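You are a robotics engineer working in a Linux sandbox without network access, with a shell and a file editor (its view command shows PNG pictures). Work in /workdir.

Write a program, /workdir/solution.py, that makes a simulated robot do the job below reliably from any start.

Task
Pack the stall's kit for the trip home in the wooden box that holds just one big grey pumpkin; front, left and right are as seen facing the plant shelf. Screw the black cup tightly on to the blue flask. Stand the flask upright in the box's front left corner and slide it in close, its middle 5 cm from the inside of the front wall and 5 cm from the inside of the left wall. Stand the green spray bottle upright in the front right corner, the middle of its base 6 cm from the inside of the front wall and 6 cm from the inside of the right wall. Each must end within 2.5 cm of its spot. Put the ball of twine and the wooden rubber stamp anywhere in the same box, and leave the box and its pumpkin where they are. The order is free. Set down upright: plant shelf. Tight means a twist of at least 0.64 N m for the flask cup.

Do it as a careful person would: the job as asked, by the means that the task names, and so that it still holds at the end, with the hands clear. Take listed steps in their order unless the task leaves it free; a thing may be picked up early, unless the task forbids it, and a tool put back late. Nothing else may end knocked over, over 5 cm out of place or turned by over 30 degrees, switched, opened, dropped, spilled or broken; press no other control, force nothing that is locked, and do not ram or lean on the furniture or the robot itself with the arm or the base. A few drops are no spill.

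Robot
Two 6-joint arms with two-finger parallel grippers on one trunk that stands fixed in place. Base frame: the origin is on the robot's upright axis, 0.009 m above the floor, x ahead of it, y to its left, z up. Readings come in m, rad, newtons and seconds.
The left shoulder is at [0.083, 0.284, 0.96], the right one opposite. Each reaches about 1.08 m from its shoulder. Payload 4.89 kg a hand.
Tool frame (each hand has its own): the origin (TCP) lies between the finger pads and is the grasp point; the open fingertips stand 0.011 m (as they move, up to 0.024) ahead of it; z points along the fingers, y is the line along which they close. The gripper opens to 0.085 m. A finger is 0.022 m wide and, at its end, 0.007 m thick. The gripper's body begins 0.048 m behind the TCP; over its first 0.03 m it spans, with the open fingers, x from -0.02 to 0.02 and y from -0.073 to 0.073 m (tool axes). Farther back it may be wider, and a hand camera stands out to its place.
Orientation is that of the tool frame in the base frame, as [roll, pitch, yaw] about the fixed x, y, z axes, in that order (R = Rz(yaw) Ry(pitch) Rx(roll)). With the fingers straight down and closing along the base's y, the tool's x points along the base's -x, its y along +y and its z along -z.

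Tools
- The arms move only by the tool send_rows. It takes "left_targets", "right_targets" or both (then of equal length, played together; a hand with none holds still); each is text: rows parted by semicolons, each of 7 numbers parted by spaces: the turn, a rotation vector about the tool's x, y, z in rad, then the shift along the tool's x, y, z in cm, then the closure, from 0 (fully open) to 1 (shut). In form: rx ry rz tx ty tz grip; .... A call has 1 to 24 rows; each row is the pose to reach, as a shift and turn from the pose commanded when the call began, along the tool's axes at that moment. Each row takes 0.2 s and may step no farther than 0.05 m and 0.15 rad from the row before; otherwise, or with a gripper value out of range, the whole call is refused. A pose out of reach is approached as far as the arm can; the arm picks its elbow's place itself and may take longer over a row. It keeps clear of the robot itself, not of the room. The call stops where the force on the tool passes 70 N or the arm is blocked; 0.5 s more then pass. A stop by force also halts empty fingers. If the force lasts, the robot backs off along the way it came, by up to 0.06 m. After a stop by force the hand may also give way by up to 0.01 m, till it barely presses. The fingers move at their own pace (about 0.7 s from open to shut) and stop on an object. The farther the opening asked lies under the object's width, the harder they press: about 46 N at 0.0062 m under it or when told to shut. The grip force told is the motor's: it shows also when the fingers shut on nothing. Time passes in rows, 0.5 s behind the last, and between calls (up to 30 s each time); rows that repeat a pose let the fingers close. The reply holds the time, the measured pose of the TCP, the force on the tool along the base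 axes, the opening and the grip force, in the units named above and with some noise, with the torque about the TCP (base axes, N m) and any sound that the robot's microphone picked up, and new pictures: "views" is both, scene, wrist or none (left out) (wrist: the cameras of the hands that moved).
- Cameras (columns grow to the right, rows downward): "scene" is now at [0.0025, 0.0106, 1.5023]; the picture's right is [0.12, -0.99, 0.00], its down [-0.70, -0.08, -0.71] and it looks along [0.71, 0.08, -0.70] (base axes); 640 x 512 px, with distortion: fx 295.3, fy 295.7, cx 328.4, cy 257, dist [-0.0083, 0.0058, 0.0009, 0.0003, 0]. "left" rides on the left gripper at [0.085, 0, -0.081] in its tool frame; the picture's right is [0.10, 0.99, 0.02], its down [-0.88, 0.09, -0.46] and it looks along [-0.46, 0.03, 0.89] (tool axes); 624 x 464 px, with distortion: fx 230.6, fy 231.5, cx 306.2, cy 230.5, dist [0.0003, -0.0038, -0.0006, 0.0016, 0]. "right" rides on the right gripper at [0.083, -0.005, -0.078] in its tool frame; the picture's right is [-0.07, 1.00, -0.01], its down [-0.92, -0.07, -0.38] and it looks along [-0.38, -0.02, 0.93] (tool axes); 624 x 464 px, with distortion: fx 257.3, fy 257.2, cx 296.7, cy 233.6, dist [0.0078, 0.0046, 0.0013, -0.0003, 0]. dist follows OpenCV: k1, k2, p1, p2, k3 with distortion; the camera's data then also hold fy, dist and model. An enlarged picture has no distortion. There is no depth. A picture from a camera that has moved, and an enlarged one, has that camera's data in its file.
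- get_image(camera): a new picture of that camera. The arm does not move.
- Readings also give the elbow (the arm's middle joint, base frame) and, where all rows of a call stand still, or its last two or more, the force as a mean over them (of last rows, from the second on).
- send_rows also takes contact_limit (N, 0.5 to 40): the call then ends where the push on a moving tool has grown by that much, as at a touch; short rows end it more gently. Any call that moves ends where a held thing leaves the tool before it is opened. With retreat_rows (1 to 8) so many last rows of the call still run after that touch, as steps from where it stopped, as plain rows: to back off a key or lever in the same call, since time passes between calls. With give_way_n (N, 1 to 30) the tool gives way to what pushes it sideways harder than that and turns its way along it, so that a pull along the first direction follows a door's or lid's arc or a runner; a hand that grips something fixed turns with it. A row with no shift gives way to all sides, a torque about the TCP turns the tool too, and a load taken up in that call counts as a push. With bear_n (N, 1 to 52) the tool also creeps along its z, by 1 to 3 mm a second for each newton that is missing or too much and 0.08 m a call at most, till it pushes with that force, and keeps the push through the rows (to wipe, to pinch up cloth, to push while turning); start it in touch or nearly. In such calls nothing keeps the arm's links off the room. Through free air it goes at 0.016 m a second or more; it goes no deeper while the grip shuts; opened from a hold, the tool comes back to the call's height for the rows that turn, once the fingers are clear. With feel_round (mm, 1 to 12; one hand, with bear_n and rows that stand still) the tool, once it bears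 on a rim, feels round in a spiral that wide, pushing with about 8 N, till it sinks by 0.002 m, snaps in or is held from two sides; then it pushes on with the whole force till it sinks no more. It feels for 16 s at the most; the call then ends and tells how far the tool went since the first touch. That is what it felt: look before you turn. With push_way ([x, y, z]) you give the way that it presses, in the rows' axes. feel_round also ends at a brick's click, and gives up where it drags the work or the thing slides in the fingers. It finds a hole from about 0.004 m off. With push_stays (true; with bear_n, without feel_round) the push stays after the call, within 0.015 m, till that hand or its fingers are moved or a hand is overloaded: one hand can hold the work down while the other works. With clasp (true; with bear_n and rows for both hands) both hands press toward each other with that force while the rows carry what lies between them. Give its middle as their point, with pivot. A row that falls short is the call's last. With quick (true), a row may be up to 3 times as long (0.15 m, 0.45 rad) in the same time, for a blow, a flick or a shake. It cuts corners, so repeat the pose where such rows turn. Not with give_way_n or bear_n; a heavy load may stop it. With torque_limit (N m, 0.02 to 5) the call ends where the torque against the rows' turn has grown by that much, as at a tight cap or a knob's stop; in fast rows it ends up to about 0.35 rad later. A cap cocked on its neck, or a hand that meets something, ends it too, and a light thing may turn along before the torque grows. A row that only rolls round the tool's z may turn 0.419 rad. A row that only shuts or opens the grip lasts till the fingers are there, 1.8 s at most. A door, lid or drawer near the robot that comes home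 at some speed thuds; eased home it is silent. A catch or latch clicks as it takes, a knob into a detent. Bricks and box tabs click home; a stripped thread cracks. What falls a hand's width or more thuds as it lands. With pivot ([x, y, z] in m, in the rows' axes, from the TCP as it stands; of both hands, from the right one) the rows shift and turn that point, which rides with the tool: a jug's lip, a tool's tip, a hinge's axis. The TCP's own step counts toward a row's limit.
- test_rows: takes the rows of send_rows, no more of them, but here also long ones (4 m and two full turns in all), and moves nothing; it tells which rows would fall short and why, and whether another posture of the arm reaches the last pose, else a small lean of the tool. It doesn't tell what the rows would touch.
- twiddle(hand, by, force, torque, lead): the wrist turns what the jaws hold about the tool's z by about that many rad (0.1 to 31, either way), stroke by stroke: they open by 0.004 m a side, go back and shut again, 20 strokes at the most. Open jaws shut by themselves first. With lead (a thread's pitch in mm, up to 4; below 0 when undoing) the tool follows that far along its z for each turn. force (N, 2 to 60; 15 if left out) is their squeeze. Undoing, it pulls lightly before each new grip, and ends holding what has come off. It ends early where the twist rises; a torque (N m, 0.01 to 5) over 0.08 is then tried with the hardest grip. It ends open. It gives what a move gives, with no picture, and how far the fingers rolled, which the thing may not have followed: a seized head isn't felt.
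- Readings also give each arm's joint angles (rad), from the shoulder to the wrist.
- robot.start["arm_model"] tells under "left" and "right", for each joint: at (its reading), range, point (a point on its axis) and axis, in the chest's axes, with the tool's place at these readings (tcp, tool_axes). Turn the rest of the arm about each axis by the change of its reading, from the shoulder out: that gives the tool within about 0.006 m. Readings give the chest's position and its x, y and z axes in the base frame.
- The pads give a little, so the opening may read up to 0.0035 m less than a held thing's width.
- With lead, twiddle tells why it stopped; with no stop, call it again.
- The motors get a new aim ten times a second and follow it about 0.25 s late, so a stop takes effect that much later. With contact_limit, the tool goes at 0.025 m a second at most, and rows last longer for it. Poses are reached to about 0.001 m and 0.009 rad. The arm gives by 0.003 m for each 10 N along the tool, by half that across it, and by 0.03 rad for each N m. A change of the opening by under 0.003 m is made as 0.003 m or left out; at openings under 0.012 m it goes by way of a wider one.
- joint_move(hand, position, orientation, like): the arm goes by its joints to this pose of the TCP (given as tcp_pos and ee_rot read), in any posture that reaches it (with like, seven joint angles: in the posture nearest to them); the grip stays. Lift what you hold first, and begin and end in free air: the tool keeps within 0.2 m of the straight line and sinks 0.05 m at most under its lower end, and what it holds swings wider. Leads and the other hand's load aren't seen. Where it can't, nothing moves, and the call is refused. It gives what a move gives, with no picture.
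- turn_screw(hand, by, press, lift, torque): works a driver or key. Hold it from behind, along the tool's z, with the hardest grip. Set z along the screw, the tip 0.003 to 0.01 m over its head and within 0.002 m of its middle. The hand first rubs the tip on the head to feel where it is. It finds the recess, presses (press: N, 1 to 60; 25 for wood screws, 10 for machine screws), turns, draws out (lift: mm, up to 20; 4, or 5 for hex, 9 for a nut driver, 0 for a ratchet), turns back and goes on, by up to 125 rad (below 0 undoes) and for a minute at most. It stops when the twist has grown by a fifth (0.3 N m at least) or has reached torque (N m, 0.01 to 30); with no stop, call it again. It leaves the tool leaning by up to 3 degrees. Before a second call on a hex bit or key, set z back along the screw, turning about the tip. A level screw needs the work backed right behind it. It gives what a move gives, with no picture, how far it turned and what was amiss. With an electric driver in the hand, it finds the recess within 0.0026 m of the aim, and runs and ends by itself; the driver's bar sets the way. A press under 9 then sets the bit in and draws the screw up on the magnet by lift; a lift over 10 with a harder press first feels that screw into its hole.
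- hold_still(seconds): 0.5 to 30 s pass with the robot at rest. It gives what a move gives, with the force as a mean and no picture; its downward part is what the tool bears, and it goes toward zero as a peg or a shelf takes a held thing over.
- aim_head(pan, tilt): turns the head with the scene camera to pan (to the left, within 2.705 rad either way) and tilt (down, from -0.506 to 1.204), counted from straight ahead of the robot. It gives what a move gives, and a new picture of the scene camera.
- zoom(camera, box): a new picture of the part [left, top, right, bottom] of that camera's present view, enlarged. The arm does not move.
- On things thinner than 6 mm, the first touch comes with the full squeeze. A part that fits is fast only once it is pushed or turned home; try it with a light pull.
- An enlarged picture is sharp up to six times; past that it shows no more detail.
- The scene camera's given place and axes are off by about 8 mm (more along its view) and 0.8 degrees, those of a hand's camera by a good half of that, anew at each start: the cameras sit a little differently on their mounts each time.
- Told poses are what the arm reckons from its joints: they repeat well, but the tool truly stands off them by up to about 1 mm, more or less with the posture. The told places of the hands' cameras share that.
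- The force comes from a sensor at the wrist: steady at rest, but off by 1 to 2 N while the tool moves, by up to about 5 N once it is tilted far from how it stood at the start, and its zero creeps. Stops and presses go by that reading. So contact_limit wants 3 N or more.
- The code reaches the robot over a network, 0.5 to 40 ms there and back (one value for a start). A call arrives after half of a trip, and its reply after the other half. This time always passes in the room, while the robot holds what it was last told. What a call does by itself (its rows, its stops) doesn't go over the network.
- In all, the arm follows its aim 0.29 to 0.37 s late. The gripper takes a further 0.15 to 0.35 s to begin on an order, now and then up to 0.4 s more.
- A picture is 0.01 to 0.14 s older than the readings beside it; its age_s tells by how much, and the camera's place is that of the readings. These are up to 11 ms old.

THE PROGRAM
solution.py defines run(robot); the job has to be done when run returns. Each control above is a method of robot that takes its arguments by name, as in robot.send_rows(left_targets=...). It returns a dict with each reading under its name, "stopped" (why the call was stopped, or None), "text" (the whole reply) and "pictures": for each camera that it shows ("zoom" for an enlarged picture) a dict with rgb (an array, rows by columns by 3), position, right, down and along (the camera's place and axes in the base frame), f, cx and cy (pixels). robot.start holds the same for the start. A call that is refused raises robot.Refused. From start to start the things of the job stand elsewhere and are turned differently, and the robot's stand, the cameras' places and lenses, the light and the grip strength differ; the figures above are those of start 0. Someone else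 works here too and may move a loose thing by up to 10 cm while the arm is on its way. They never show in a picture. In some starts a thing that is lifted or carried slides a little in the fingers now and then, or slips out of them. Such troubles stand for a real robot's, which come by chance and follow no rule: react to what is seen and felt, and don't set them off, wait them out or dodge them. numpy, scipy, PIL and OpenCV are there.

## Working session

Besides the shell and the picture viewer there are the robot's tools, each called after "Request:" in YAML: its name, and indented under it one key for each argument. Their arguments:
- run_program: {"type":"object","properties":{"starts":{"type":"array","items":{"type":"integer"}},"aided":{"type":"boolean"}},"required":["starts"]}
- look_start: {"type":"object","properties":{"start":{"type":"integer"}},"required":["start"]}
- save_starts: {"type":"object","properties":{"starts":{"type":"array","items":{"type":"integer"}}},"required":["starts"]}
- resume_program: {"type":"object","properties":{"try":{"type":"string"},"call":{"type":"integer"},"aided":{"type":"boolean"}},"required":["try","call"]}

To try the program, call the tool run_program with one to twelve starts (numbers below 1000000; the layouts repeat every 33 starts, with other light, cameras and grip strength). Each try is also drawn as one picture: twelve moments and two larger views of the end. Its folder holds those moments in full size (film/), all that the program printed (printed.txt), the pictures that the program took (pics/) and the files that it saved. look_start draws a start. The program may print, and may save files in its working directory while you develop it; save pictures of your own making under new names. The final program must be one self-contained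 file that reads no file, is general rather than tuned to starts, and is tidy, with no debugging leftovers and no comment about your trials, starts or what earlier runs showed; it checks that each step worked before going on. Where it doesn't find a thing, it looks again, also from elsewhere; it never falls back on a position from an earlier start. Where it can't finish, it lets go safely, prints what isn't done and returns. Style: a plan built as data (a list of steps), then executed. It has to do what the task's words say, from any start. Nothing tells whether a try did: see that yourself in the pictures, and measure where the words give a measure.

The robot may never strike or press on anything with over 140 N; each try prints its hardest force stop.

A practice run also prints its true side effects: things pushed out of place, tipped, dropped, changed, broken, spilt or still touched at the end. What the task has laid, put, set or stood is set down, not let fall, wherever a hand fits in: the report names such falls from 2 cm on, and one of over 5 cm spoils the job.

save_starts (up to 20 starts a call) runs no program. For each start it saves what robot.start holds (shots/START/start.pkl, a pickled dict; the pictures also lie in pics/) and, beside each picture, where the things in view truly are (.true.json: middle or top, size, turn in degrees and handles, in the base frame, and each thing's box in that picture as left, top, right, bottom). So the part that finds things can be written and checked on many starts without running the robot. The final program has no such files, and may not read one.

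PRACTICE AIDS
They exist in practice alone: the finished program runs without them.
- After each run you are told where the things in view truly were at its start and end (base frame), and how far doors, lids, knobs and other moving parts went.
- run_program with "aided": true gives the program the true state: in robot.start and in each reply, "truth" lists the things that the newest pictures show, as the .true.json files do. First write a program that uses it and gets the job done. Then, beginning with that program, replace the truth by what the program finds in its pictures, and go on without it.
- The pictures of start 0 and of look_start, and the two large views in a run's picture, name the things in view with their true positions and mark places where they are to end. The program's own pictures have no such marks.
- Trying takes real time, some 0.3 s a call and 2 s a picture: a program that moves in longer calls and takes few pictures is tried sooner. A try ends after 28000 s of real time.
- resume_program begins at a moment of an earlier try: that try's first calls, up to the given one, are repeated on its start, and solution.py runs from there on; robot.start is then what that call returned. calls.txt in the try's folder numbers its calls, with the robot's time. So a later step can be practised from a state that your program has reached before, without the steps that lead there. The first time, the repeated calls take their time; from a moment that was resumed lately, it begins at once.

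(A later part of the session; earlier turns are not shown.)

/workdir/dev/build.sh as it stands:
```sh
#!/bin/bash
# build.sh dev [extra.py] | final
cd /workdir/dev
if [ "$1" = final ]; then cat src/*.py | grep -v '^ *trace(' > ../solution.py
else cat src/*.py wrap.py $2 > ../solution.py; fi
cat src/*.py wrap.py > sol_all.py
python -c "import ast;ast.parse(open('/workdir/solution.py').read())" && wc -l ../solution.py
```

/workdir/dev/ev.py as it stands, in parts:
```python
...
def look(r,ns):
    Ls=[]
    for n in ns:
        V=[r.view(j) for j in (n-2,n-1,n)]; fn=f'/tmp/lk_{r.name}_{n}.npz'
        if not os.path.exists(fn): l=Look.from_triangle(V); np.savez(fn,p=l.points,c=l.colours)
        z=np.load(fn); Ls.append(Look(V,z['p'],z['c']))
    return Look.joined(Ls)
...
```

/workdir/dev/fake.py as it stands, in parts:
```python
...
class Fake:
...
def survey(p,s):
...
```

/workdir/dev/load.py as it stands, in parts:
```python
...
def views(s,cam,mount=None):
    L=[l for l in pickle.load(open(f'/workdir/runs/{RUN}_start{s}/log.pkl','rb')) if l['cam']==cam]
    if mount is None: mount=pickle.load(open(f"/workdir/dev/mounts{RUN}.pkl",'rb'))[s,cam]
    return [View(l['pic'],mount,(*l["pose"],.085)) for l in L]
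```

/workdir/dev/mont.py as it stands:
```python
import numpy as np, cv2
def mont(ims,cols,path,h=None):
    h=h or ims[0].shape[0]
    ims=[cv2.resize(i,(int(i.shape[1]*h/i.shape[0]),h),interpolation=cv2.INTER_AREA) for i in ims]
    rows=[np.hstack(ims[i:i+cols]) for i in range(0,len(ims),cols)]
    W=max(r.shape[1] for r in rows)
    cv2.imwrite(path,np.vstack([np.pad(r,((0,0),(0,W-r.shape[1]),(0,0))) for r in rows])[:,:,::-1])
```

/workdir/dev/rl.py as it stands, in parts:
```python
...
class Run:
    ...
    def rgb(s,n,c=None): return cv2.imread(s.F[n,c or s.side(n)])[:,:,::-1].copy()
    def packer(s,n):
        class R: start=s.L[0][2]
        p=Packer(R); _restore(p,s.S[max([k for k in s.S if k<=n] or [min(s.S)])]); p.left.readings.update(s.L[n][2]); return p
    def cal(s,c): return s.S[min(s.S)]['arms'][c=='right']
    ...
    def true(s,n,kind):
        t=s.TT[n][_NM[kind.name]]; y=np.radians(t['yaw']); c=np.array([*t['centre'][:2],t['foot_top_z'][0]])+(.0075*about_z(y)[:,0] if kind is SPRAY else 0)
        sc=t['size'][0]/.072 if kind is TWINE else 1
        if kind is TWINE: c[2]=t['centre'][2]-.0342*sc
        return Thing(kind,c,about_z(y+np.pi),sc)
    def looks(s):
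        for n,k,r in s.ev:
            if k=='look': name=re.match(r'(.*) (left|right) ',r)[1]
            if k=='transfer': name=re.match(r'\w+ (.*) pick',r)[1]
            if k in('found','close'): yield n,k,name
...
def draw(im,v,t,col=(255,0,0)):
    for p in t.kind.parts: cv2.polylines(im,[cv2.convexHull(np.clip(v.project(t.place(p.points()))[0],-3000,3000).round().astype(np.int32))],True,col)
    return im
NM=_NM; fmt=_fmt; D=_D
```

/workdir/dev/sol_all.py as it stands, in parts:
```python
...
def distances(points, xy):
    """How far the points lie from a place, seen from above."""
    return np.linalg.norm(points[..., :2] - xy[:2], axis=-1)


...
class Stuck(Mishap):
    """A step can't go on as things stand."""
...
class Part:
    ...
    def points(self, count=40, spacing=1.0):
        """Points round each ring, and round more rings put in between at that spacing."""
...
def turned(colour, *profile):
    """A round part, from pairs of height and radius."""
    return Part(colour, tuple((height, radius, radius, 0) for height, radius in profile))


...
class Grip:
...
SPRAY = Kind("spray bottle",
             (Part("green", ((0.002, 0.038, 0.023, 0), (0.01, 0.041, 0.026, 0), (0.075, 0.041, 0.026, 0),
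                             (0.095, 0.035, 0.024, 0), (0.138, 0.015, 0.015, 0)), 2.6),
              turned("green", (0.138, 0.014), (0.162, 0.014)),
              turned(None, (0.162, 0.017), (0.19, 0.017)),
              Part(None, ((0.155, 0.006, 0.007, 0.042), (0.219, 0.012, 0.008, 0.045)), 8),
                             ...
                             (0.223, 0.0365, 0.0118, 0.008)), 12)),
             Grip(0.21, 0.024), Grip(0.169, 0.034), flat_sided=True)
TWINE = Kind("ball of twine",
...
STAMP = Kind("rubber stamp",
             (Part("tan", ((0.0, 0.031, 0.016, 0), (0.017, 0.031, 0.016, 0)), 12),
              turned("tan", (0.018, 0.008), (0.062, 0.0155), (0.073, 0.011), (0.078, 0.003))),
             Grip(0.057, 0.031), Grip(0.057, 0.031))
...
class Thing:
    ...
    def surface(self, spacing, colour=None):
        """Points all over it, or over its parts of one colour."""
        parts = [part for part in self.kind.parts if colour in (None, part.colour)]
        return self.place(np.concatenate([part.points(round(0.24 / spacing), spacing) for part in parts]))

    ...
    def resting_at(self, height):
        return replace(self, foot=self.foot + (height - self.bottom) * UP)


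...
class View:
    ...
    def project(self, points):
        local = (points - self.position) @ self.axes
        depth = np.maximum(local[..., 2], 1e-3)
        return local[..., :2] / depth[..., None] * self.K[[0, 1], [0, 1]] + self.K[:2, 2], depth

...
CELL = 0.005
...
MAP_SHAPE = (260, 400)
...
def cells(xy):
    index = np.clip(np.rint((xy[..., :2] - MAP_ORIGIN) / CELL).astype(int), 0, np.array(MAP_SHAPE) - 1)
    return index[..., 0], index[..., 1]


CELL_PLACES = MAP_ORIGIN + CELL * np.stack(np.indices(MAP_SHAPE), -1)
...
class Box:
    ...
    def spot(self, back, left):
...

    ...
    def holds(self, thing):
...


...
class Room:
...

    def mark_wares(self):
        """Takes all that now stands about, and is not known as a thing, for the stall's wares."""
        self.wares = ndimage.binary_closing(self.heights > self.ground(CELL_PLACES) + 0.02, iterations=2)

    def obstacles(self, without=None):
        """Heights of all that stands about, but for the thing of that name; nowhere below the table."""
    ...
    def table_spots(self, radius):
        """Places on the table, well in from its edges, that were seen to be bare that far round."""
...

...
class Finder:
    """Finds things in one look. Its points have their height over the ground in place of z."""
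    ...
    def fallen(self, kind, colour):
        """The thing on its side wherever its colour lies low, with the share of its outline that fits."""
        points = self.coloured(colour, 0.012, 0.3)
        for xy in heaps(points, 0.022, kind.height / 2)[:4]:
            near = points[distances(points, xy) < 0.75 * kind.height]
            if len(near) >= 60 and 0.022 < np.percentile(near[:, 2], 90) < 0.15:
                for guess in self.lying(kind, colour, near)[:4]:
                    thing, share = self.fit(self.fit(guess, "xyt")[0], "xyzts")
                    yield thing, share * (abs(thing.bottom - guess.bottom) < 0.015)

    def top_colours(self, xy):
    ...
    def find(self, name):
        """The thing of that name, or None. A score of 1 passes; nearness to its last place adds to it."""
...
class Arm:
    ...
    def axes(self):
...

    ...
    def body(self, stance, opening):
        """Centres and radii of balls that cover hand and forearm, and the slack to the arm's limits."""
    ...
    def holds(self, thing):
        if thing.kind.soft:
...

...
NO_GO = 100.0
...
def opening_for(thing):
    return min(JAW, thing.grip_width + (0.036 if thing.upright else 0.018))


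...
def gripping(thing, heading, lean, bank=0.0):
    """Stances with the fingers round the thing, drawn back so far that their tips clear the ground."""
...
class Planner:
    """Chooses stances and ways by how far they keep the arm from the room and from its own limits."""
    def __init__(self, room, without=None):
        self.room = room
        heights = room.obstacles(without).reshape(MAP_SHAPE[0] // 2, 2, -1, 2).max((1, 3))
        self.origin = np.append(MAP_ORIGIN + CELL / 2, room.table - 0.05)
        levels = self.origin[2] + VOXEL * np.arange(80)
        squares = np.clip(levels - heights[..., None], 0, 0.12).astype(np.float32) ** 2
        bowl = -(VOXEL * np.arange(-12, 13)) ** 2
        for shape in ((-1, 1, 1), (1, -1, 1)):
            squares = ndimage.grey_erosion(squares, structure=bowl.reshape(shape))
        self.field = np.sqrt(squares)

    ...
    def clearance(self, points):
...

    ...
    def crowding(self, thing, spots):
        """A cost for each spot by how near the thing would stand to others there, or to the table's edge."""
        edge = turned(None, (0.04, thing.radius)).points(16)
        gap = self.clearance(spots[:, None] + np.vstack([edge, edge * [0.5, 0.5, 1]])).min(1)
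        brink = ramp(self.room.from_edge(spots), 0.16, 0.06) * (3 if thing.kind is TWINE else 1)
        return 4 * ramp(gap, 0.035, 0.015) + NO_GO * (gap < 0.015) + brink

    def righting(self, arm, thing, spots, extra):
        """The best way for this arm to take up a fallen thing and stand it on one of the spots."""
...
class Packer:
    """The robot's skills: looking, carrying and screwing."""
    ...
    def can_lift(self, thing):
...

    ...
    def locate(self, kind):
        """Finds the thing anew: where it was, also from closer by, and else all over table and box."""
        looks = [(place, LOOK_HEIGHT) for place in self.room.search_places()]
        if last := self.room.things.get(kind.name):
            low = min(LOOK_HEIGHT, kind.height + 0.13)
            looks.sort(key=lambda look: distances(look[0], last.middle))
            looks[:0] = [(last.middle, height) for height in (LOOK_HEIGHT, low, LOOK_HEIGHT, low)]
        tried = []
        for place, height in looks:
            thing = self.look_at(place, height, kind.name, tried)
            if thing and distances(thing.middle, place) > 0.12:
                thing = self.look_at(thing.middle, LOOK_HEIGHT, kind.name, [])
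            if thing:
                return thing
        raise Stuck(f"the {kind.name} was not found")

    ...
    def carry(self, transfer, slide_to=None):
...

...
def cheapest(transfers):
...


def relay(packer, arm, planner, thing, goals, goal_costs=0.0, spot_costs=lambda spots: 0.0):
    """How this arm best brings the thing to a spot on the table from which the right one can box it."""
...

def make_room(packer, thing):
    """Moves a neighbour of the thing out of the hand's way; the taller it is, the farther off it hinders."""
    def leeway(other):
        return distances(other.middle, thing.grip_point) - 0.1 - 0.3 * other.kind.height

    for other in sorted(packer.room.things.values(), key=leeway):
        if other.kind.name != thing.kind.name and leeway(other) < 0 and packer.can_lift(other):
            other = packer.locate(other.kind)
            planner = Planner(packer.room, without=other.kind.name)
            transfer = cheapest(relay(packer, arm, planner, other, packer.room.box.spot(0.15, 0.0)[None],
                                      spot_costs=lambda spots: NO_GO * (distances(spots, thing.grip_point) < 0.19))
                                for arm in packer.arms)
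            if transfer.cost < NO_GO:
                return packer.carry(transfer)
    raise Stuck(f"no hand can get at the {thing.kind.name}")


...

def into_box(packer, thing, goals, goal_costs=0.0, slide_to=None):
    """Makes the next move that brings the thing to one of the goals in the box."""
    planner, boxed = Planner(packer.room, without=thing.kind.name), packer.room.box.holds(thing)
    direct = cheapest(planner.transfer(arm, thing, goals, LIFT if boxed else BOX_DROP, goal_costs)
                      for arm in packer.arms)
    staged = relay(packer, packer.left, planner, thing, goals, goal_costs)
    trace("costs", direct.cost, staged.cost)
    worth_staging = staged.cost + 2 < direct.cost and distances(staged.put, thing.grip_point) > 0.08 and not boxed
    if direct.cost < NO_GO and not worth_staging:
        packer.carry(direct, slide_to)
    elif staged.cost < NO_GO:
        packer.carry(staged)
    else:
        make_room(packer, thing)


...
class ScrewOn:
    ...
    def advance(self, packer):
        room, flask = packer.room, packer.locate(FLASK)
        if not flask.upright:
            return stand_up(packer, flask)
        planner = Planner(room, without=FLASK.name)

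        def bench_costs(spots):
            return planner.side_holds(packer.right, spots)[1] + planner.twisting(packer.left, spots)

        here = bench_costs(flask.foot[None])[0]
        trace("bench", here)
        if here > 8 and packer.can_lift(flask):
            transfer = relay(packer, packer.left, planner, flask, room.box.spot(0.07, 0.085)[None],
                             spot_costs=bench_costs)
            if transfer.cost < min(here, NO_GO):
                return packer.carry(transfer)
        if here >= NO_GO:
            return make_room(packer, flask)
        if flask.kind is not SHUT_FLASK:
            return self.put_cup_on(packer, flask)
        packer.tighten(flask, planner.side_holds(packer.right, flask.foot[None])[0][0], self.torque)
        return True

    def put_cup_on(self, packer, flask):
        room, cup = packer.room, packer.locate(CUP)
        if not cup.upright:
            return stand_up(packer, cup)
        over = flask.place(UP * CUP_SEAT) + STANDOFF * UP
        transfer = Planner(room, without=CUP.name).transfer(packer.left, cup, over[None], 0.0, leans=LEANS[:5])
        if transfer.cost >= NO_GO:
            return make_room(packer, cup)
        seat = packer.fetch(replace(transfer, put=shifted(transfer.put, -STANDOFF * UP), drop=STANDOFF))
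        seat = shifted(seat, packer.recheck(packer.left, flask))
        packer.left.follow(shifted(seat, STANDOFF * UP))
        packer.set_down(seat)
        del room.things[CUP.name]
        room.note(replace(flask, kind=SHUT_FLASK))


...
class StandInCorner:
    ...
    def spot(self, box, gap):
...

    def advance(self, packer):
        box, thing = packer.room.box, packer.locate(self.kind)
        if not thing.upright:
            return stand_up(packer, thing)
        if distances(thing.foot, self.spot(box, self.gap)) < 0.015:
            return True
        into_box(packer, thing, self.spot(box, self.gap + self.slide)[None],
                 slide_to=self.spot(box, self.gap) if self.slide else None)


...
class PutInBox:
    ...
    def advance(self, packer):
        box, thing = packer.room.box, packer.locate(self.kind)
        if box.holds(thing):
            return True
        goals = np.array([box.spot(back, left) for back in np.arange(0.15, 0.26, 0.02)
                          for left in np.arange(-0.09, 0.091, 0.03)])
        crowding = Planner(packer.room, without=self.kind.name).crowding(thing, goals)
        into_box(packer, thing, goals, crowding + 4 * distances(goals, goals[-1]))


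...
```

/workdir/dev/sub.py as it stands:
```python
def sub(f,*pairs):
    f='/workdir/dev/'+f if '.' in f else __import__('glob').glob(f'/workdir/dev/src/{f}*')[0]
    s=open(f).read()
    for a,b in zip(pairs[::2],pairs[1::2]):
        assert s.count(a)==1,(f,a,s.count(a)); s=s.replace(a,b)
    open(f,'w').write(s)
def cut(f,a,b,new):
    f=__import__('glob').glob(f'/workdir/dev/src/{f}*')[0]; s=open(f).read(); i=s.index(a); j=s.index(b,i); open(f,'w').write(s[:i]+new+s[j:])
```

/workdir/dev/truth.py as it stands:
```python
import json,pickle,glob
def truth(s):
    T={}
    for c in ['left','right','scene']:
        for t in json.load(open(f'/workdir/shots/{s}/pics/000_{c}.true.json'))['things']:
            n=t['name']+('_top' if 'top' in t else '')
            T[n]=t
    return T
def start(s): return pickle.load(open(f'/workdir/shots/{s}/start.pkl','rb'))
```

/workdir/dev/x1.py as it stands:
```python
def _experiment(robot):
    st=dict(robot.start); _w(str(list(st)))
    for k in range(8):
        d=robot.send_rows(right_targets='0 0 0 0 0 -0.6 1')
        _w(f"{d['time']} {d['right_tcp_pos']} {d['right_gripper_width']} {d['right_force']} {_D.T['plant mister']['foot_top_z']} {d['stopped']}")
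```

Request:
resume_program:
  try: "011_start3"
  call: 269
  aided: true

```text
start 3: the program ran to its end; ended at 4105 s after 1362 calls; force stops 0; side effects: mister tipped; picture: runs/012_start3/film.png
truly, at the start (base frame, m): flask cup middle [0.51, 0.273, 0.79], turned -90.0 degrees; vacuum flask middle [0.517, 0.138, 0.883], turned -10.0 degrees; left wooden box top [0.887, -0.241, 0.726], turned -90.0 degrees; plant mister middle [0.47, 0.469, 0.869], turned -90.0 degrees; twine ball middle [0.723, 0.137, 0.793], turned 62.0 degrees; left wooden box middle [0.889, -0.241, 0.784], turned -90.0 degrees; rubber stamp middle [0.635, 0.227, 0.796], turned 169.0 degrees; plant mister trigger middle [0.47, 0.499, 0.937], turned to -0.0 degrees (shut 0.0, open 20.0)
truly, at the end (base frame, m): flask cup middle [0.508, 0.234, 0.989], turned -93.0 degrees; vacuum flask middle [0.508, 0.234, 0.883], turned -18.0 degrees; left wooden box top [0.887, -0.241, 0.726], turned -90.0 degrees; plant mister middle [0.787, -0.214, 0.748], turned 107.0 degrees; twine ball middle [0.806, -0.302, 0.763], turned 26.0 degrees; left wooden box middle [0.889, -0.241, 0.784], turned -90.0 degrees; rubber stamp middle [0.915, -0.214, 0.741], turned -4.0 degrees
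truly, parts that move: plant mister trigger turns from 0 (shut) to 20 (open) degrees: -0 at the start, -0 to -0 on the way, -0 at the end; shop scale tare button slides from 0 (shut) to 2 (open) mm: -0 at the start, -0 to -0 on the way, -0 at the end; lid of the ink pad turns from 0 (shut) to 180 (open) degrees: 180 at the start, 180 to 180 on the way, 180 at the end; print key slides from 0 (shut) to 4 (open) mm: -0 at the start, -0 to -0 on the way, -0 at the end; power switch of the label printer slides from 0 (shut) to 16 (open) mm: 0 at the start, 0 to 0 on the way, 0 at the end; lid of the label printer turns from 0 (shut) to 105 (open) degrees: -0 at the start, -0 to -0 on the way, -0 at the end
Not done: stand the flask in the front left corner (the flask did not come to rest where it should).
Not done: put the rubber stamp in the box (the rubber stamp was not found).
Not done: stand the spray bottle in the front right corner (no hand can get at the spray bottle).
```

```bash
cd /workdir/dev; python summ.py 012 | cut -c1-330 | head -30; grep -v 'cand\|look\|hold\|found None' ../runs/012_start3/dbg.txt | cut -c1-210 | head -50
```

```text
== 012_start3 flask [-189.  370.] spray [ 77.8 129.2]
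  
   MISHAP[12] STUCK no hand can get at the rubber stamp
   |24 r:flask c1.0 l0 dz1 |44 r:bottle c20.0 l-8 err[-7.5  4.9]
   MISHAP[51] the right hand met something on its way to the spray bottle
  
   MISHAP[57] STUCK no hand can get at the spray bottle
   |62 r:flask c0.0 l0 dz45
   MISHAP[75] the flask did not come to rest where it should
   |85 r:flask c0.0 l0 dz48
   MISHAP[97] the flask did not come to rest where it should
   |107 r:flask c0.0 l0 dz45
   MISHAP[119] the flask did not come to rest where it should
   |129 r:flask c0.0 l0 dz49
   MISHAP[141] the flask did not come to rest where it should
   |151 r:flask c0.0 l0 dz47
   MISHAP[163] the flask did not come to rest where it should
   |173 r:flask c0.0 l0 dz46
   MISHAP[185] the flask did not come to rest where it should
   |195 r:flask c0.0 l0 dz44
   MISHAP[207] the flask did not come to rest where it should
   |217 r:flask c0.0 l0 dz47
   MISHAP[229] the flask did not come to rest where it should
   |239 r:flask c0.0 l0 dz45
   MISHAP[251] the flask did not come to rest where it should
   |265 r:stamp c6.1 l0 dz1 slid[ -1   0  -1 -11] tilt122 NOTfound[285] NOTfound[289] NOTfound[293] NOTfound[298] NOTfound[303] NOTfound[308] NOTfound[313] NOTfound[317] NOTfound[321] NOTfound[325] NOTfound[329] NOTfound[334] NOTfound[339] NOTfound[343] NOTfound[347] NOTfound[351] NOTfound[355] NOTfound[360] NOTfound[364] NOTfou
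   MISHAP[395] STUCK the rubber stamp was not found
   NOTfound[404] NOTfound[409] NOTfound[413] NOTfound[418] NOTfound[423] NOTfound[428] NOTfound[433] NOTfound[437] NOTfound[441] NOTfound[445] NOTfound[449] NOTfound[453] NOTfound[457] NOTfound[461] NOTfound[465] NOTfound[470] NOTfound[474] NOTfound[479] NOTfound[484] NOTfound[488] NOTfound[492] NOTfound[496] NOTfound[500] NOTfo
   MISHAP[514] STUCK the rubber stamp was not found
   |519 r:flask c0.0 l0 dz46
[0 0s] step screw the cup tightly on to the flask
[0 0s] step stand the flask in the front left corner
[4 686s] found <flask+cup [ 0.699 -0.135  0.726] s1.00 err [-0.2 -1.4]>
[4 686s] step put the ball of twine in the box
[8 694s] found <ball of twine [ 0.807 -0.302  0.726] s1.09 err [ 1.2 -0. ]>
[8 694s] step put the rubber stamp in the box
[12 705s] found <rubber stamp LYING [0.631 0.199 0.773] s1.00 err [-0.6  2. ]>
[12 705s] costs 107.142 108.600
[12 705s] mishap STUCK no hand can get at the rubber stamp
[12 705s] step stand the spray bottle in the front right corner
[16 715s] found <spray bottle LYING [ 0.677 -0.258  0.753] s1.00 err [-6.6  6.8]>
[20 724s] found <spray bottle LYING [ 0.677 -0.26   0.755] s1.00 err [-6.9  5. ]>
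[24 733s] found <flask+cup [ 0.698 -0.135  0.726] s1.00 err [-0.6 -1.3]>
[24 733s] transfer right flask pick [ 0.698 -0.135  0.96   0.262  0.     0.   ] put [0.525 0.225 0.991 0.262 0.    0.   ] cost 1.0
[29 744s] close <flask+cup [ 0.698 -0.135  0.726] s1.00 err [-1.3 -0.7]>
[29 744s] blocked 0
   TRUE flask cup [0.699, -0.134, 0.958] -> [0.699, -0.135, 1.007] tilt 0 yaw -96.0
   TRUE vacuum flask [0.699, -0.134, 0.852] -> [0.699, -0.135, 0.901] tilt 0 yaw -16.0
[33 754s] slide 0.000
   TRUE flask cup [0.699, -0.135, 1.007] -> [0.613, -0.003, 1.124] tilt 0 yaw -104.0
   TRUE vacuum flask [0.699, -0.135, 0.901] -> [0.613, -0.002, 1.018] tilt 0 yaw -23.0
   TRUE flask cup [0.613, -0.003, 1.124] -> [0.526, 0.225, 1.038] tilt 0 yaw -96.0
   TRUE vacuum flask [0.613, -0.002, 1.018] -> [0.525, 0.225, 0.933] tilt 0 yaw -16.0
[35 761s] slide 0.000
   TRUE flask cup [0.526, 0.225, 1.038] -> [0.526, 0.225, 1.014] tilt 0 yaw -96.0
   TRUE vacuum flask [0.525, 0.225, 0.933] -> [0.527, 0.225, 0.908] tilt 0 yaw -16.0
   TRUE flask cup [0.526, 0.225, 1.014] -> [0.526, 0.225, 0.989] tilt 0 yaw -96.0
   TRUE vacuum flask [0.527, 0.225, 0.908] -> [0.526, 0.225, 0.883] tilt 0 yaw -16.0
[37 766s] down True [-0.     0.     0.001 -0.     0.002 -0.005] [ 0.8 -0.7 -4.3]
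   vacuum flask: [0.526, 0.225, 0.883] yaw -16.0 tilt 0;
[44 779s] found <spray bottle LYING [ 0.678 -0.262  0.749] s1.00 err [-6.3  3.6]>
[44 779s] transfer right spray bottle pick [ 0.803 -0.145  0.756  0.79  -0.14   0.349] put [0.525 0.4   0.932 0.262 1.48  0.   ] cost 20.0
[49 790s] close <spray bottle LYING [ 0.677 -0.26   0.759] s1.00 err [-7.5  4.9]>
[49 790s] blocked 0
[51 796s] mishap the right hand met something on its way to the spray bottle
[57 808s] found <spray bottle LYING [ 0.68  -0.258  0.748] s1.00 err [-4.   7.5]>
[57 808s] mishap STUCK no hand can get at the spray bottle
[57 808s] step draw the hands clear
[58 813s] step stand the flask in the front left corner
[62 822s] found <flask+cup [0.526 0.225 0.757] s1.00 err [-1.2 -0.3]>
[62 822s] costs 0.001 0.213
[62 822s] transfer right flask pick [0.526 0.225 0.991 0.785 0.    0.   ] put [ 0.721 -0.156  0.96   0.785  0.     0.   ] cost 0.0
[68 838s] close <flask+cup [0.527 0.225 0.757] s1.00 err [-0.2 -0.2]>
[68 838s] blocked 0
   TRUE flask cup [0.527, 0.225, 0.989] -> [0.527, 0.225, 1.037] tilt 0 yaw -96.0
   TRUE vacuum flask [0.527, 0.225, 0.883] -> [0.527, 0.225, 0.932] tilt 0 yaw -16.0
[72 849s] slide 0.000
   TRUE flask cup [0.527, 0.225, 1.037] -> [0.722, -0.155, 1.123] tilt 1 yaw -96.0
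   TRUE vacuum flask [0.527, 0.225, 0.932] -> [0.721, -0.156, 1.017] tilt 1 yaw -16.0
[73 854s] slide 0.002
```

View /workdir/runs/012_start3/film.png

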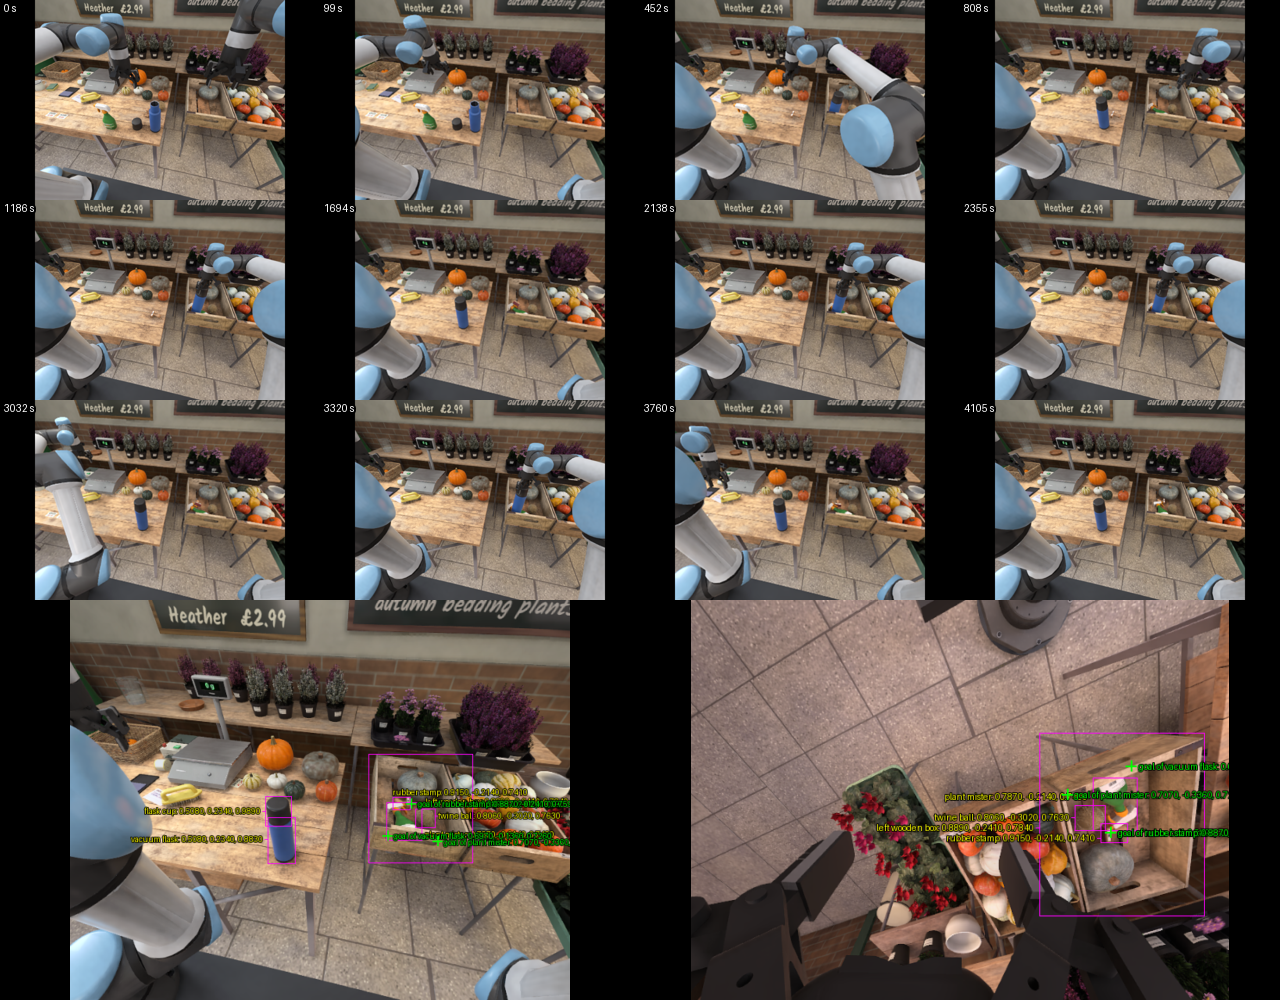

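```bash
cd /workdir/dev; cat > t1.py <<'E'
from rl import *
from ev import look
r=Run('012_start3')
for n in (49,50,51,52,57): print(n,r.L[n][2]['right_tcp_pos'],r.L[n][2]['right_force'],r.L[n][2]['right_ft_torque'],r.L[n][2]['right_gripper_width'],{k:r.TT[n]['plant mister'][k] for k in('centre','tilt','yaw','foot_top_z')})
ims=[]
for n,name in((49,SPRAY.name),(57,SPRAY.name),(285,STAMP.name),(289,STAMP.name)):
    p=r.packer(n); l=look(r,[n]); F=Finder(p.room,l,r.cal('right')[1]); t=F.find(name); v=l.views[0]; im=v.rgb.copy()
    if t: draw(im,v,t); print(t.foot,t.axes[:,2],t.axes[:,0],t.grip_point)
    c=v.project(np.array(r.TT[n][NM[name]]['centre']))[0].astype(int); w=130 if n==49 else 80
    ims.append(cv2.resize(cv2.getRectSubPix(im,(2*w,2*w),tuple(map(float,c))),(400,400),interpolation=cv2.INTER_CUBIC))
cv2.imwrite('/tmp/a.png',np.vstack([np.hstack(ims[:2]),np.hstack(ims[2:])])[:,:,::-1])
E
python t1.py; ls ../runs/012_start3/pics | head -4
```

```text
49 [0.8161, -0.1725, 0.838] [0.4, -1.3, -0.7] [0.2, 0.06, -0.06] 0.0519 {'centre': [0.763, -0.187, 0.748], 'tilt': 95, 'yaw': 135.0, 'foot_top_z': [0.711, 0.785]}
50 [0.8301, -0.1567, 0.8369] [-0.2, -1.6, -0.7] [0.25, -0.02, -0.09] 0.0519 {'centre': [0.763, -0.187, 0.748], 'tilt': 95, 'yaw': 135.0, 'foot_top_z': [0.711, 0.785]}
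51 [0.8096, -0.146, 0.7793] [-0.3, -0.7, 0.9] [0.19, -0.08, -0.07] 0.0519 {'centre': [0.763, -0.187, 0.748], 'tilt': 95, 'yaw': 135.0, 'foot_top_z': [0.711, 0.785]}
52 [0.8086, -0.1463, 0.7785] [0.2, -1.4, -0.6] [0.2, 0.01, -0.07] 0.0851 {'centre': [0.763, -0.187, 0.748], 'tilt': 95, 'yaw': 135.0, 'foot_top_z': [0.711, 0.785]}
57 [0.6797, -0.2572, 1.0872] [0.5, -0.7, 1.5] [0.11, 0.06, 0.02] 0.0847 {'centre': [0.763, -0.187, 0.748], 'tilt': 95, 'yaw': 135.0, 'foot_top_z': [0.711, 0.785]}
[ 0.677 -0.26   0.759] [ 0.706  0.703 -0.092] [ 0.706 -0.709 -0.002] [ 0.796 -0.142  0.743]
[ 0.68  -0.258  0.748] [ 0.708  0.703 -0.073] [ 0.705 -0.71  -0.001] [ 0.8   -0.139  0.736]
1006_right.json
1006_right.png
1007_right.json
1007_right.png
```

View /tmp/a.png

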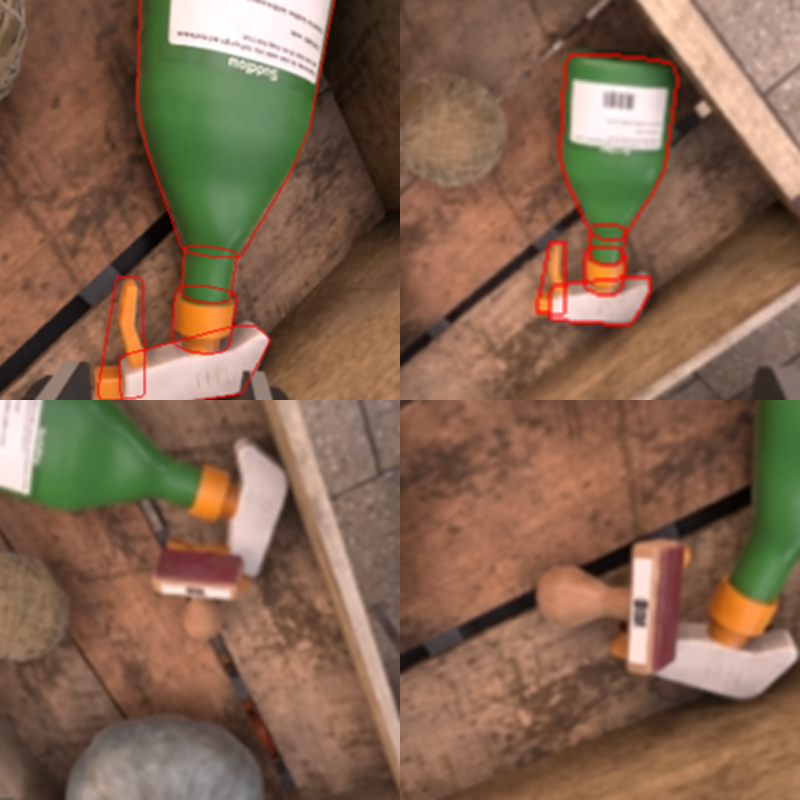

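```bash
cd /workdir/dev; cat > e.py <<'E'
from sub import *
sub('15','Grip(0.169, 0.034)','Grip(0.148, 0.028)')
sub('50','''                    yield thing, share * (abs(thing.bottom - guess.bottom) < 0.015)
''','''                    if abs(thing.bottom - guess.bottom) < 0.015:
                        yield thing.resting_at(guess.bottom), share
''')
sub('70','''        heights = room.obstacles(without).reshape(MAP_SHAPE[0] // 2, 2, -1, 2).max((1, 3))
''','''        heights = room.obstacles(without)
        ground = np.nan_to_num(room.ground(CELL_PLACES), nan=room.table)
        self.floor_space = ndimage.distance_transform_edt(heights < ground + 0.018) * CELL
        heights = heights.reshape(MAP_SHAPE[0] // 2, 2, -1, 2).max((1, 3))
''','''        edge = turned(None, (0.04, thing.radius)).points(16)
        gap = self.clearance(spots[:, None] + np.vstack([edge, edge * [0.5, 0.5, 1]])).min(1)
''','''        gap = self.floor_space[cells(spots)] - thing.radius
''','0.036 if thing.upright else 0.018','0.036 if thing.upright else 0.022')
cut('90','def make_room','def into_box','''def standing_up(packer, arm, planner, thing, spot_costs):
    """How this arm best stands a fallen thing up on the table."""
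    upright = replace(thing, axes=np.eye(3))
    spots = packer.room.table_spots(upright.radius)
    costs = planner.crowding(upright, spots) + 2 * distances(spots, thing.middle) + spot_costs(spots)
    near = np.argsort(costs)[:60]
    return planner.righting(arm, thing, spots[near], costs[near])


def set_aside(packer, thing, spot_costs=lambda spots: 0.0):
    """Brings the thing to a free spot on the table, standing it up if it has to stand. Tells whether it could."""
    planner, goals = Planner(packer.room, without=thing.kind.name), packer.room.box.spot(0.15, 0.0)[None]
    transfer = cheapest(relay(packer, arm, planner, thing, goals, 0.0, spot_costs)
                        if thing.upright or thing.kind is STAMP else standing_up(packer, arm, planner, thing, spot_costs)
                        for arm in packer.arms)
    if transfer.cost < NO_GO:
        packer.carry(transfer)
    return transfer.cost < NO_GO


def make_room(packer, thing, place):
    """Moves another thing away from where this one is to be taken or set down; tall things first."""
    def leeway(other):
        return distances(other.surface(0.02), place).min() - 0.07 - 0.3 * np.ptp(other.surface(0.02)[:, 2])

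    for other in sorted(packer.room.others(thing), key=leeway):
        if (leeway(other) < 0 and packer.can_lift(other)
                and set_aside(packer, packer.locate(other.kind), lambda spots: NO_GO * (distances(spots, place) < 0.19))):
            return
    raise Stuck(f"there is no room for the hand with the {thing.kind.name}")


def stand_up(packer, thing):
    if not set_aside(packer, thing):
        make_room(packer, thing, thing.grip_point)


''')
sub('90','''    else:
        make_room(packer, thing)
''','''    else:
        make_room(packer, thing, thing.grip_point)
''','make_room(packer, flask)','make_room(packer, flask, flask.foot)','make_room(packer, cup)','make_room(packer, cup, cup.foot)',
'''        into_box(packer, thing, self.spot(box, self.gap + self.slide)[None],
                 slide_to=self.spot(box, self.gap) if self.slide else None)
''','''        landing = self.spot(box, self.gap + self.slide)
        if any(distances(other.surface(0.01), landing).min() < 0.047 for other in packer.room.others(thing)):
            return make_room(packer, thing, landing)
        into_box(packer, thing, landing[None], slide_to=self.spot(box, self.gap) if self.slide else None)
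''')
sub('40','''    def mark_wares''','''    def others(self, thing):
        return [other for name, other in self.things.items() if name != thing.kind.name]

    def mark_wares''')
sub('80','''            looks.sort(key=lambda look: distances(look[0], last.middle))
''','''            looks.sort(key=lambda look: distances(look[0], last.middle))
            if self.room.box.holds(last):
                del looks[2:]
''')
E
python e.py; cat > t1.py <<'E'
from rl import *
from ev import look
r=Run('012_start3'); p=r.packer(12); t=p.room.things[STAMP.name]; pl=Planner(p.room,without=STAMP.name); print(t.bottom,p.room.table,t.grip_point)
for arm in p.arms:
    pk=gripping(t,t.yaw+np.pi*np.arange(-1,2),0.); C,R,sl=arm.body(pk,opening_for(t)); g=pl.clearance(C)-R; print(pk[0],g.min(1),g.argmin(1),sl)
i,j=cells(t.grip_point); print((1e3*(p.room.obstacles(STAMP.name)[i-14:i+15:2,j-14:j+15:2]-p.room.table)).astype(int)); print(np.degrees(t.yaw))
E
python t1.py
```

```text
0.7569538354873657 0.7569538354873657 [0.629 0.142 0.773]
[ 0.629  0.142  0.783 -4.745  0.     0.   ] [0.013 0.013 0.013] [8 8 8] [-0.331  0.1    0.1  ]
[ 0.629  0.142  0.783 -4.745  0.     0.   ] [0.013 0.013 0.013] [8 8 8] [-0.501  0.1    0.1  ]
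[[0 0 0 0 0 0 0 0 0 0 0 0 0 0 0]
 [0 0 0 0 0 0 0 0 0 0 0 0 0 0 0]
 [0 0 0 0 0 0 0 0 0 0 0 0 0 0 0]
 [0 0 0 0 0 0 0 0 0 0 0 0 0 0 0]
 [0 0 0 0 0 0 0 0 0 0 0 0 0 0 0]
 [0 0 0 0 0 0 0 0 0 0 0 0 0 0 0]
 [0 0 0 0 0 0 0 0 0 0 0 0 0 0 0]
 [0 0 0 0 0 0 0 0 0 0 0 0 0 0 0]
 [0 0 0 0 0 0 0 0 0 0 0 0 0 0 0]
 [0 0 0 0 0 0 0 0 0 0 0 0 0 0 0]
 [0 0 0 0 0 0 0 0 0 0 0 0 0 0 0]
 [0 0 0 0 1 0 0 0 0 0 0 0 0 0 0]
 [0 0 0 0 1 0 0 0 0 1 1 1 0 0 0]
 [0 0 0 0 0 0 0 0 0 0 0 0 0 0 0]
 [0 0 0 0 0 0 0 0 0 0 0 0 0 0 0]]
-91.84784624772469
```

```bash
cd /workdir/dev; python - <<'E'
from sub import *
sub('90','np.arange(0.15, 0.26, 0.02)','np.arange(0.15, 0.34, 0.02)','4 * distances(goals, goals[-1])','4 * distances(goals, box.spot(0.25, 0.09))')
E
./build.sh dev /tmp/res.py; python fake.py 0 1 2 4 6 7 > /tmp/o1.txt 2>&1 & python fake.py 13 16 18 21 22 28 >/tmp/o2.txt 2>&1; wait; cat /tmp/o1.txt /tmp/o2.txt
```

```text
1862 ../solution.py
== 0 l:cup0.6 r:flask0.0 r:twine2.1 l:stamp4.1 r:stamp4.1 l:bottle1.4 r:bottle0.3
Not done: stand the spray bottle in the front right corner (there is no room for the hand with the spray bottle).
== 1 l:cup1.0 r:flask0.0 r:twine3.5 r:stamp3.6 [72 151s] mishap STUCK there is no room for the hand with the spray bottle
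 [78 167s] mishap STUCK there is no room for the hand with the spray bottle

== 2 l:cup0.6 r:flask0.0 r:twine7.8 r:stamp4.5 r:bottle0.4
== 4 l:cup1.5 r:flask0.3 r:twine4.2 r:stamp0.8 r:bottle2.2
== 6 l:cup1.0 r:flask0.0 r:twine5.1 r:stamp0.9 l:bottle1.1 r:bottle0.4
== 7 l:cup1.1 r:flask0.0 l:twine5.9 r:twine2.2 r:stamp4.5 l:bottle1.5 r:bottle0.1
Not done: put the ball of twine in the box (there is no room for the hand with the ball of twine).
== 13 l:cup0.9 r:flask0.3 [46 100s] mishap STUCK there is no room for the hand with the ball of twine
 l:stamp7.4 r:stamp7.1 l:bottle1.5 r:bottle0.4 [101 231s] mishap STUCK there is no room for the hand with the ball of twine

== 16 l:cup1.4 r:flask0.0 r:twine2.3 l:stamp1.2 r:stamp1.0 r:bottle0.1
== 18 l:cup0.7 r:flask0.3 l:twine5.4 r:twine2.8 r:stamp2.4 l:bottle1.3 r:bottle0.4
== 21 l:cup1.8 r:flask1.1 l:twine4.1 r:twine2.2 r:stamp6.6 r:bottle2.5
== 22 l:cup0.6 l:flask0.6 r:twine2.7 r:stamp2.3 l:bottle1.2 r:bottle0.3
== 28 l:cup0.8 r:flask0.0 r:twine3.4 r:stamp1.8 l:bottle0.7 r:bottle0.4
```

Request:
resume_program:
  try: "011_start3"
  call: 269
  aided: true

```text
start 3: the program ran to its end; ended at 1202 s after 214 calls; force stops 0; side effects: mister tipped; picture: runs/013_start3/film.png
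truly, at the start (base frame, m): flask cup middle [0.51, 0.273, 0.79], turned -90.0 degrees; vacuum flask middle [0.517, 0.138, 0.883], turned -10.0 degrees; left wooden box top [0.887, -0.241, 0.726], turned -90.0 degrees; plant mister middle [0.47, 0.469, 0.869], turned -90.0 degrees; twine ball middle [0.723, 0.137, 0.793], turned 62.0 degrees; left wooden box middle [0.889, -0.241, 0.784], turned -90.0 degrees; rubber stamp middle [0.635, 0.227, 0.796], turned 169.0 degrees; plant mister trigger middle [0.47, 0.499, 0.937], turned to -0.0 degrees (shut 0.0, open 20.0)
truly, at the end (base frame, m): flask cup middle [0.702, -0.136, 0.958], turned -107.0 degrees; vacuum flask middle [0.702, -0.136, 0.852], turned -27.0 degrees; left wooden box top [0.887, -0.241, 0.726], turned -90.0 degrees; plant mister middle [0.903, -0.168, 0.748], turned 108.0 degrees; twine ball middle [0.806, -0.302, 0.763], turned 26.0 degrees; left wooden box middle [0.889, -0.241, 0.784], turned -90.0 degrees; rubber stamp middle [0.63, 0.158, 0.772], turned 174.0 degrees
truly, parts that move: plant mister trigger turns from 0 (shut) to 20 (open) degrees: -0 at the start, -0 to -0 on the way, -0 at the end
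Not done: put the rubber stamp in the box (there is no room for the hand with the rubber stamp).
Not done: stand the spray bottle in the front right corner (there is no room for the hand with the spray bottle).
```

```bash
cd /workdir/dev; python summ.py 013 | cut -c1-330 | head -14; grep 'spray\|mister\|slide' ../runs/013_start3/dbg.txt | grep -v 'cand\|look' | cut -c1-190 | head -40
```

```text
== 013_start3 flask [ 5. -0.] spray [193.7 175.1]
  
   MISHAP[12] STUCK there is no room for the hand with the rubber stamp
   |24 r:flask c1.0 l0 dz-0 |44 l:bottle c23.1 l8 err[-8.2  4.1]
   MISHAP[56] the spray bottle slid in the fingers
  
   MISHAP[63] STUCK there is no room for the hand with the spray bottle
  
   MISHAP[72] STUCK there is no room for the hand with the flask
   |84 l:flask c0.9 l0
   !! [94] stopped in row 5 (left hand): the held thing left the tool; the commanded pose is now the measured one []
   MISHAP[94] stopped in row 5 (left hand): the held thing left the tool; the commanded pose is now the measured one
   |104 l:flask c0.6 l0
   !! [114] stopped in row 8 (left hand): the held thing left the tool; the commanded pose is now the measured one []
[12 704s] step stand the spray bottle in the front right corner
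[16 715s] found <spray bottle LYING [ 0.677 -0.258  0.758] s1.00 err [-6.6  6.4]>
[20 724s] found <spray bottle LYING [ 0.677 -0.259  0.758] s1.00 err [-6.3  5.6]>
[33 754s] slide 0.002
[35 760s] slide 0.002
[44 778s] found <spray bottle LYING [ 0.68  -0.261  0.757] s1.00 err [-4.5  4.4]>
[44 778s] transfer left spray bottle pick [ 0.782 -0.157  0.758  0.786  0.14  -0.175] put [0.575 0.425 0.909 2.094 1.772 0.   ] cost 23.1
[51 798s] close <spray bottle LYING [ 0.676 -0.261  0.758] s1.00 err [-8.2  4.1]>
   TRUE plant mister [0.763, -0.187, 0.748] -> [0.772, -0.184, 0.796] tilt 64 yaw 139.0
   TRUE plant mister [0.772, -0.184, 0.796] -> [0.78, -0.173, 0.871] tilt 46 yaw 143.0
[56 815s] slide 0.034
[56 815s] mishap the spray bottle slid in the fingers
   TRUE plant mister [0.78, -0.173, 0.871] -> [0.78, -0.173, 0.82] tilt 46 yaw 143.0
   TRUE plant mister [0.78, -0.173, 0.82] -> [0.821, -0.19, 0.748] tilt 95 yaw 119.0
[63 832s] found <spray bottle LYING [ 0.719 -0.242  0.755] s1.00 err [-5.6  4.3]>
[63 832s] mishap STUCK there is no room for the hand with the spray bottle
[72 858s] found <spray bottle LYING [ 0.719 -0.24   0.757] s1.00 err [-4.7  5.1]>
[93 904s] slide 0.002
[113 945s] slide 0.000
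[120 959s] step stand the spray bottle in the front right corner
[124 969s] found <spray bottle LYING [ 0.718 -0.238  0.758] s1.00 err [-5.8  5.4]>
[124 969s] transfer right spray bottle pick [ 0.848 -0.166  0.754  0.506 -0.14   0.   ] put [0.475 0.175 0.907 2.618 1.504 0.   ] cost 20.6
[130 988s] close <spray bottle LYING [ 0.717 -0.238  0.758] s1.00 err [-6.9  6.1]>
   TRUE plant mister [0.821, -0.189, 0.748] -> [0.83, -0.186, 0.807] tilt 56 yaw 120.0
   TRUE plant mister [0.83, -0.186, 0.807] -> [0.838, -0.179, 0.88] tilt 35 yaw 121.0
[135 1005s] slide 0.040
[135 1005s] mishap the spray bottle slid in the fingers
   TRUE plant mister [0.838, -0.179, 0.88] -> [0.839, -0.18, 0.83] tilt 35 yaw 121.0
   TRUE plant mister [0.839, -0.18, 0.83] -> [0.903, -0.167, 0.748] tilt 95 yaw 108.0
[142 1021s] found <spray bottle LYING [ 0.793 -0.194  0.758] s1.00 err [-3.8  7.6]>
[142 1021s] mishap STUCK there is no room for the hand with the spray bottle
[173 1097s] slide 0.000
[174 1103s] slide 0.000
[192 1144s] step stand the spray bottle in the front right corner
[196 1153s] found <spray bottle LYING [ 0.793 -0.194  0.758] s1.00 err [-4.4  7.7]>
[196 1153s] mishap STUCK there is no room for the hand with the spray bottle
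[209 1186s] step stand the spray bottle in the front right corner
[213 1196s] found <spray bottle LYING [ 0.793 -0.195  0.758] s1.00 err [-4.   7.1]>
[213 1196s] mishap STUCK there is no room for the hand with the spray bottle
```

```bash
cd /workdir/dev; grep -A14 '^\[93 ' ../runs/013_start3/dbg.txt | grep -v 'cand\|look\|flask cup' | cut -c1-150 | head -6; grep -B3 '!! \[114' ../runs/013_start3/dbg.txt | cut -c1-150;  grep -A3 '!! \[114' ../runs/013_start3/dbg.txt | cut -c1-150; cat > t1.py <<'E'
from fake import *
ims=[]
for s in (1,13,0):
    p=Packer(Fake(start(s))); survey(p,s); r=p.room; [r.things.pop(k) for k in('flask','cup')]; H=r.obstacles(); pl=Planner(r)
    im=cv2.applyColorMap(np.clip((H-r.table+.01)/.08*255,0,255).astype(np.uint8),cv2.COLORMAP_TURBO)
    sp=r.table_spots(.057); c=pl.crowding(r.things['spray bottle'],sp)
    im=cv2.resize(im,None,fx=2,fy=2,interpolation=0)
    for q,v in zip(sp,c): i,j=cells(q); cv2.circle(im,(int(2*j),int(2*i)),2,(255,255,255) if v<100 else (0,0,0),-1)
    ims.append(im[90:360,200:780][::-1,::-1])
cv2.imwrite('/tmp/a.png',np.vstack(ims))
E
python t1.py
```

```text
[93 904s] hold left 0.073 63.8 [ 0.  -0.2 -7.2]
[93 904s] slide 0.002
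   TRUE vacuum flask [0.524, 0.226, 0.932] -> [0.496, 0.209, 0.884] tilt 1 yaw -23.0
   !! [94] stopped in row 5 (left hand): the held thing left the tool; the commanded pose is now the measured one []
[94 906s] mishap stopped in row 5 (left hand): the held thing left the tool; the commanded pose is now the measured one
[100 918s] found <rubber stamp LYING [0.633 0.197 0.773] s1.00 err [-1.2  0.2]>
[113 945s] slide 0.000
   TRUE flask cup [0.498, 0.21, 1.037] -> [0.552, 0.335, 0.991] tilt 6 yaw -103.0
   TRUE vacuum flask [0.499, 0.209, 0.932] -> [0.548, 0.325, 0.886] tilt 6 yaw -22.0
   !! [114] stopped in row 8 (left hand): the held thing left the tool; the commanded pose is now the measured one []
   !! [114] stopped in row 8 (left hand): the held thing left the tool; the commanded pose is now the measured one []
[114 948s] mishap stopped in row 8 (left hand): the held thing left the tool; the commanded pose is now the measured one
   TRUE flask cup [0.552, 0.335, 0.991] -> [0.543, 0.31, 0.989] tilt 0 yaw -102.0
   TRUE vacuum flask [0.548, 0.325, 0.886] -> [0.543, 0.31, 0.883] tilt 0 yaw -22.0
```

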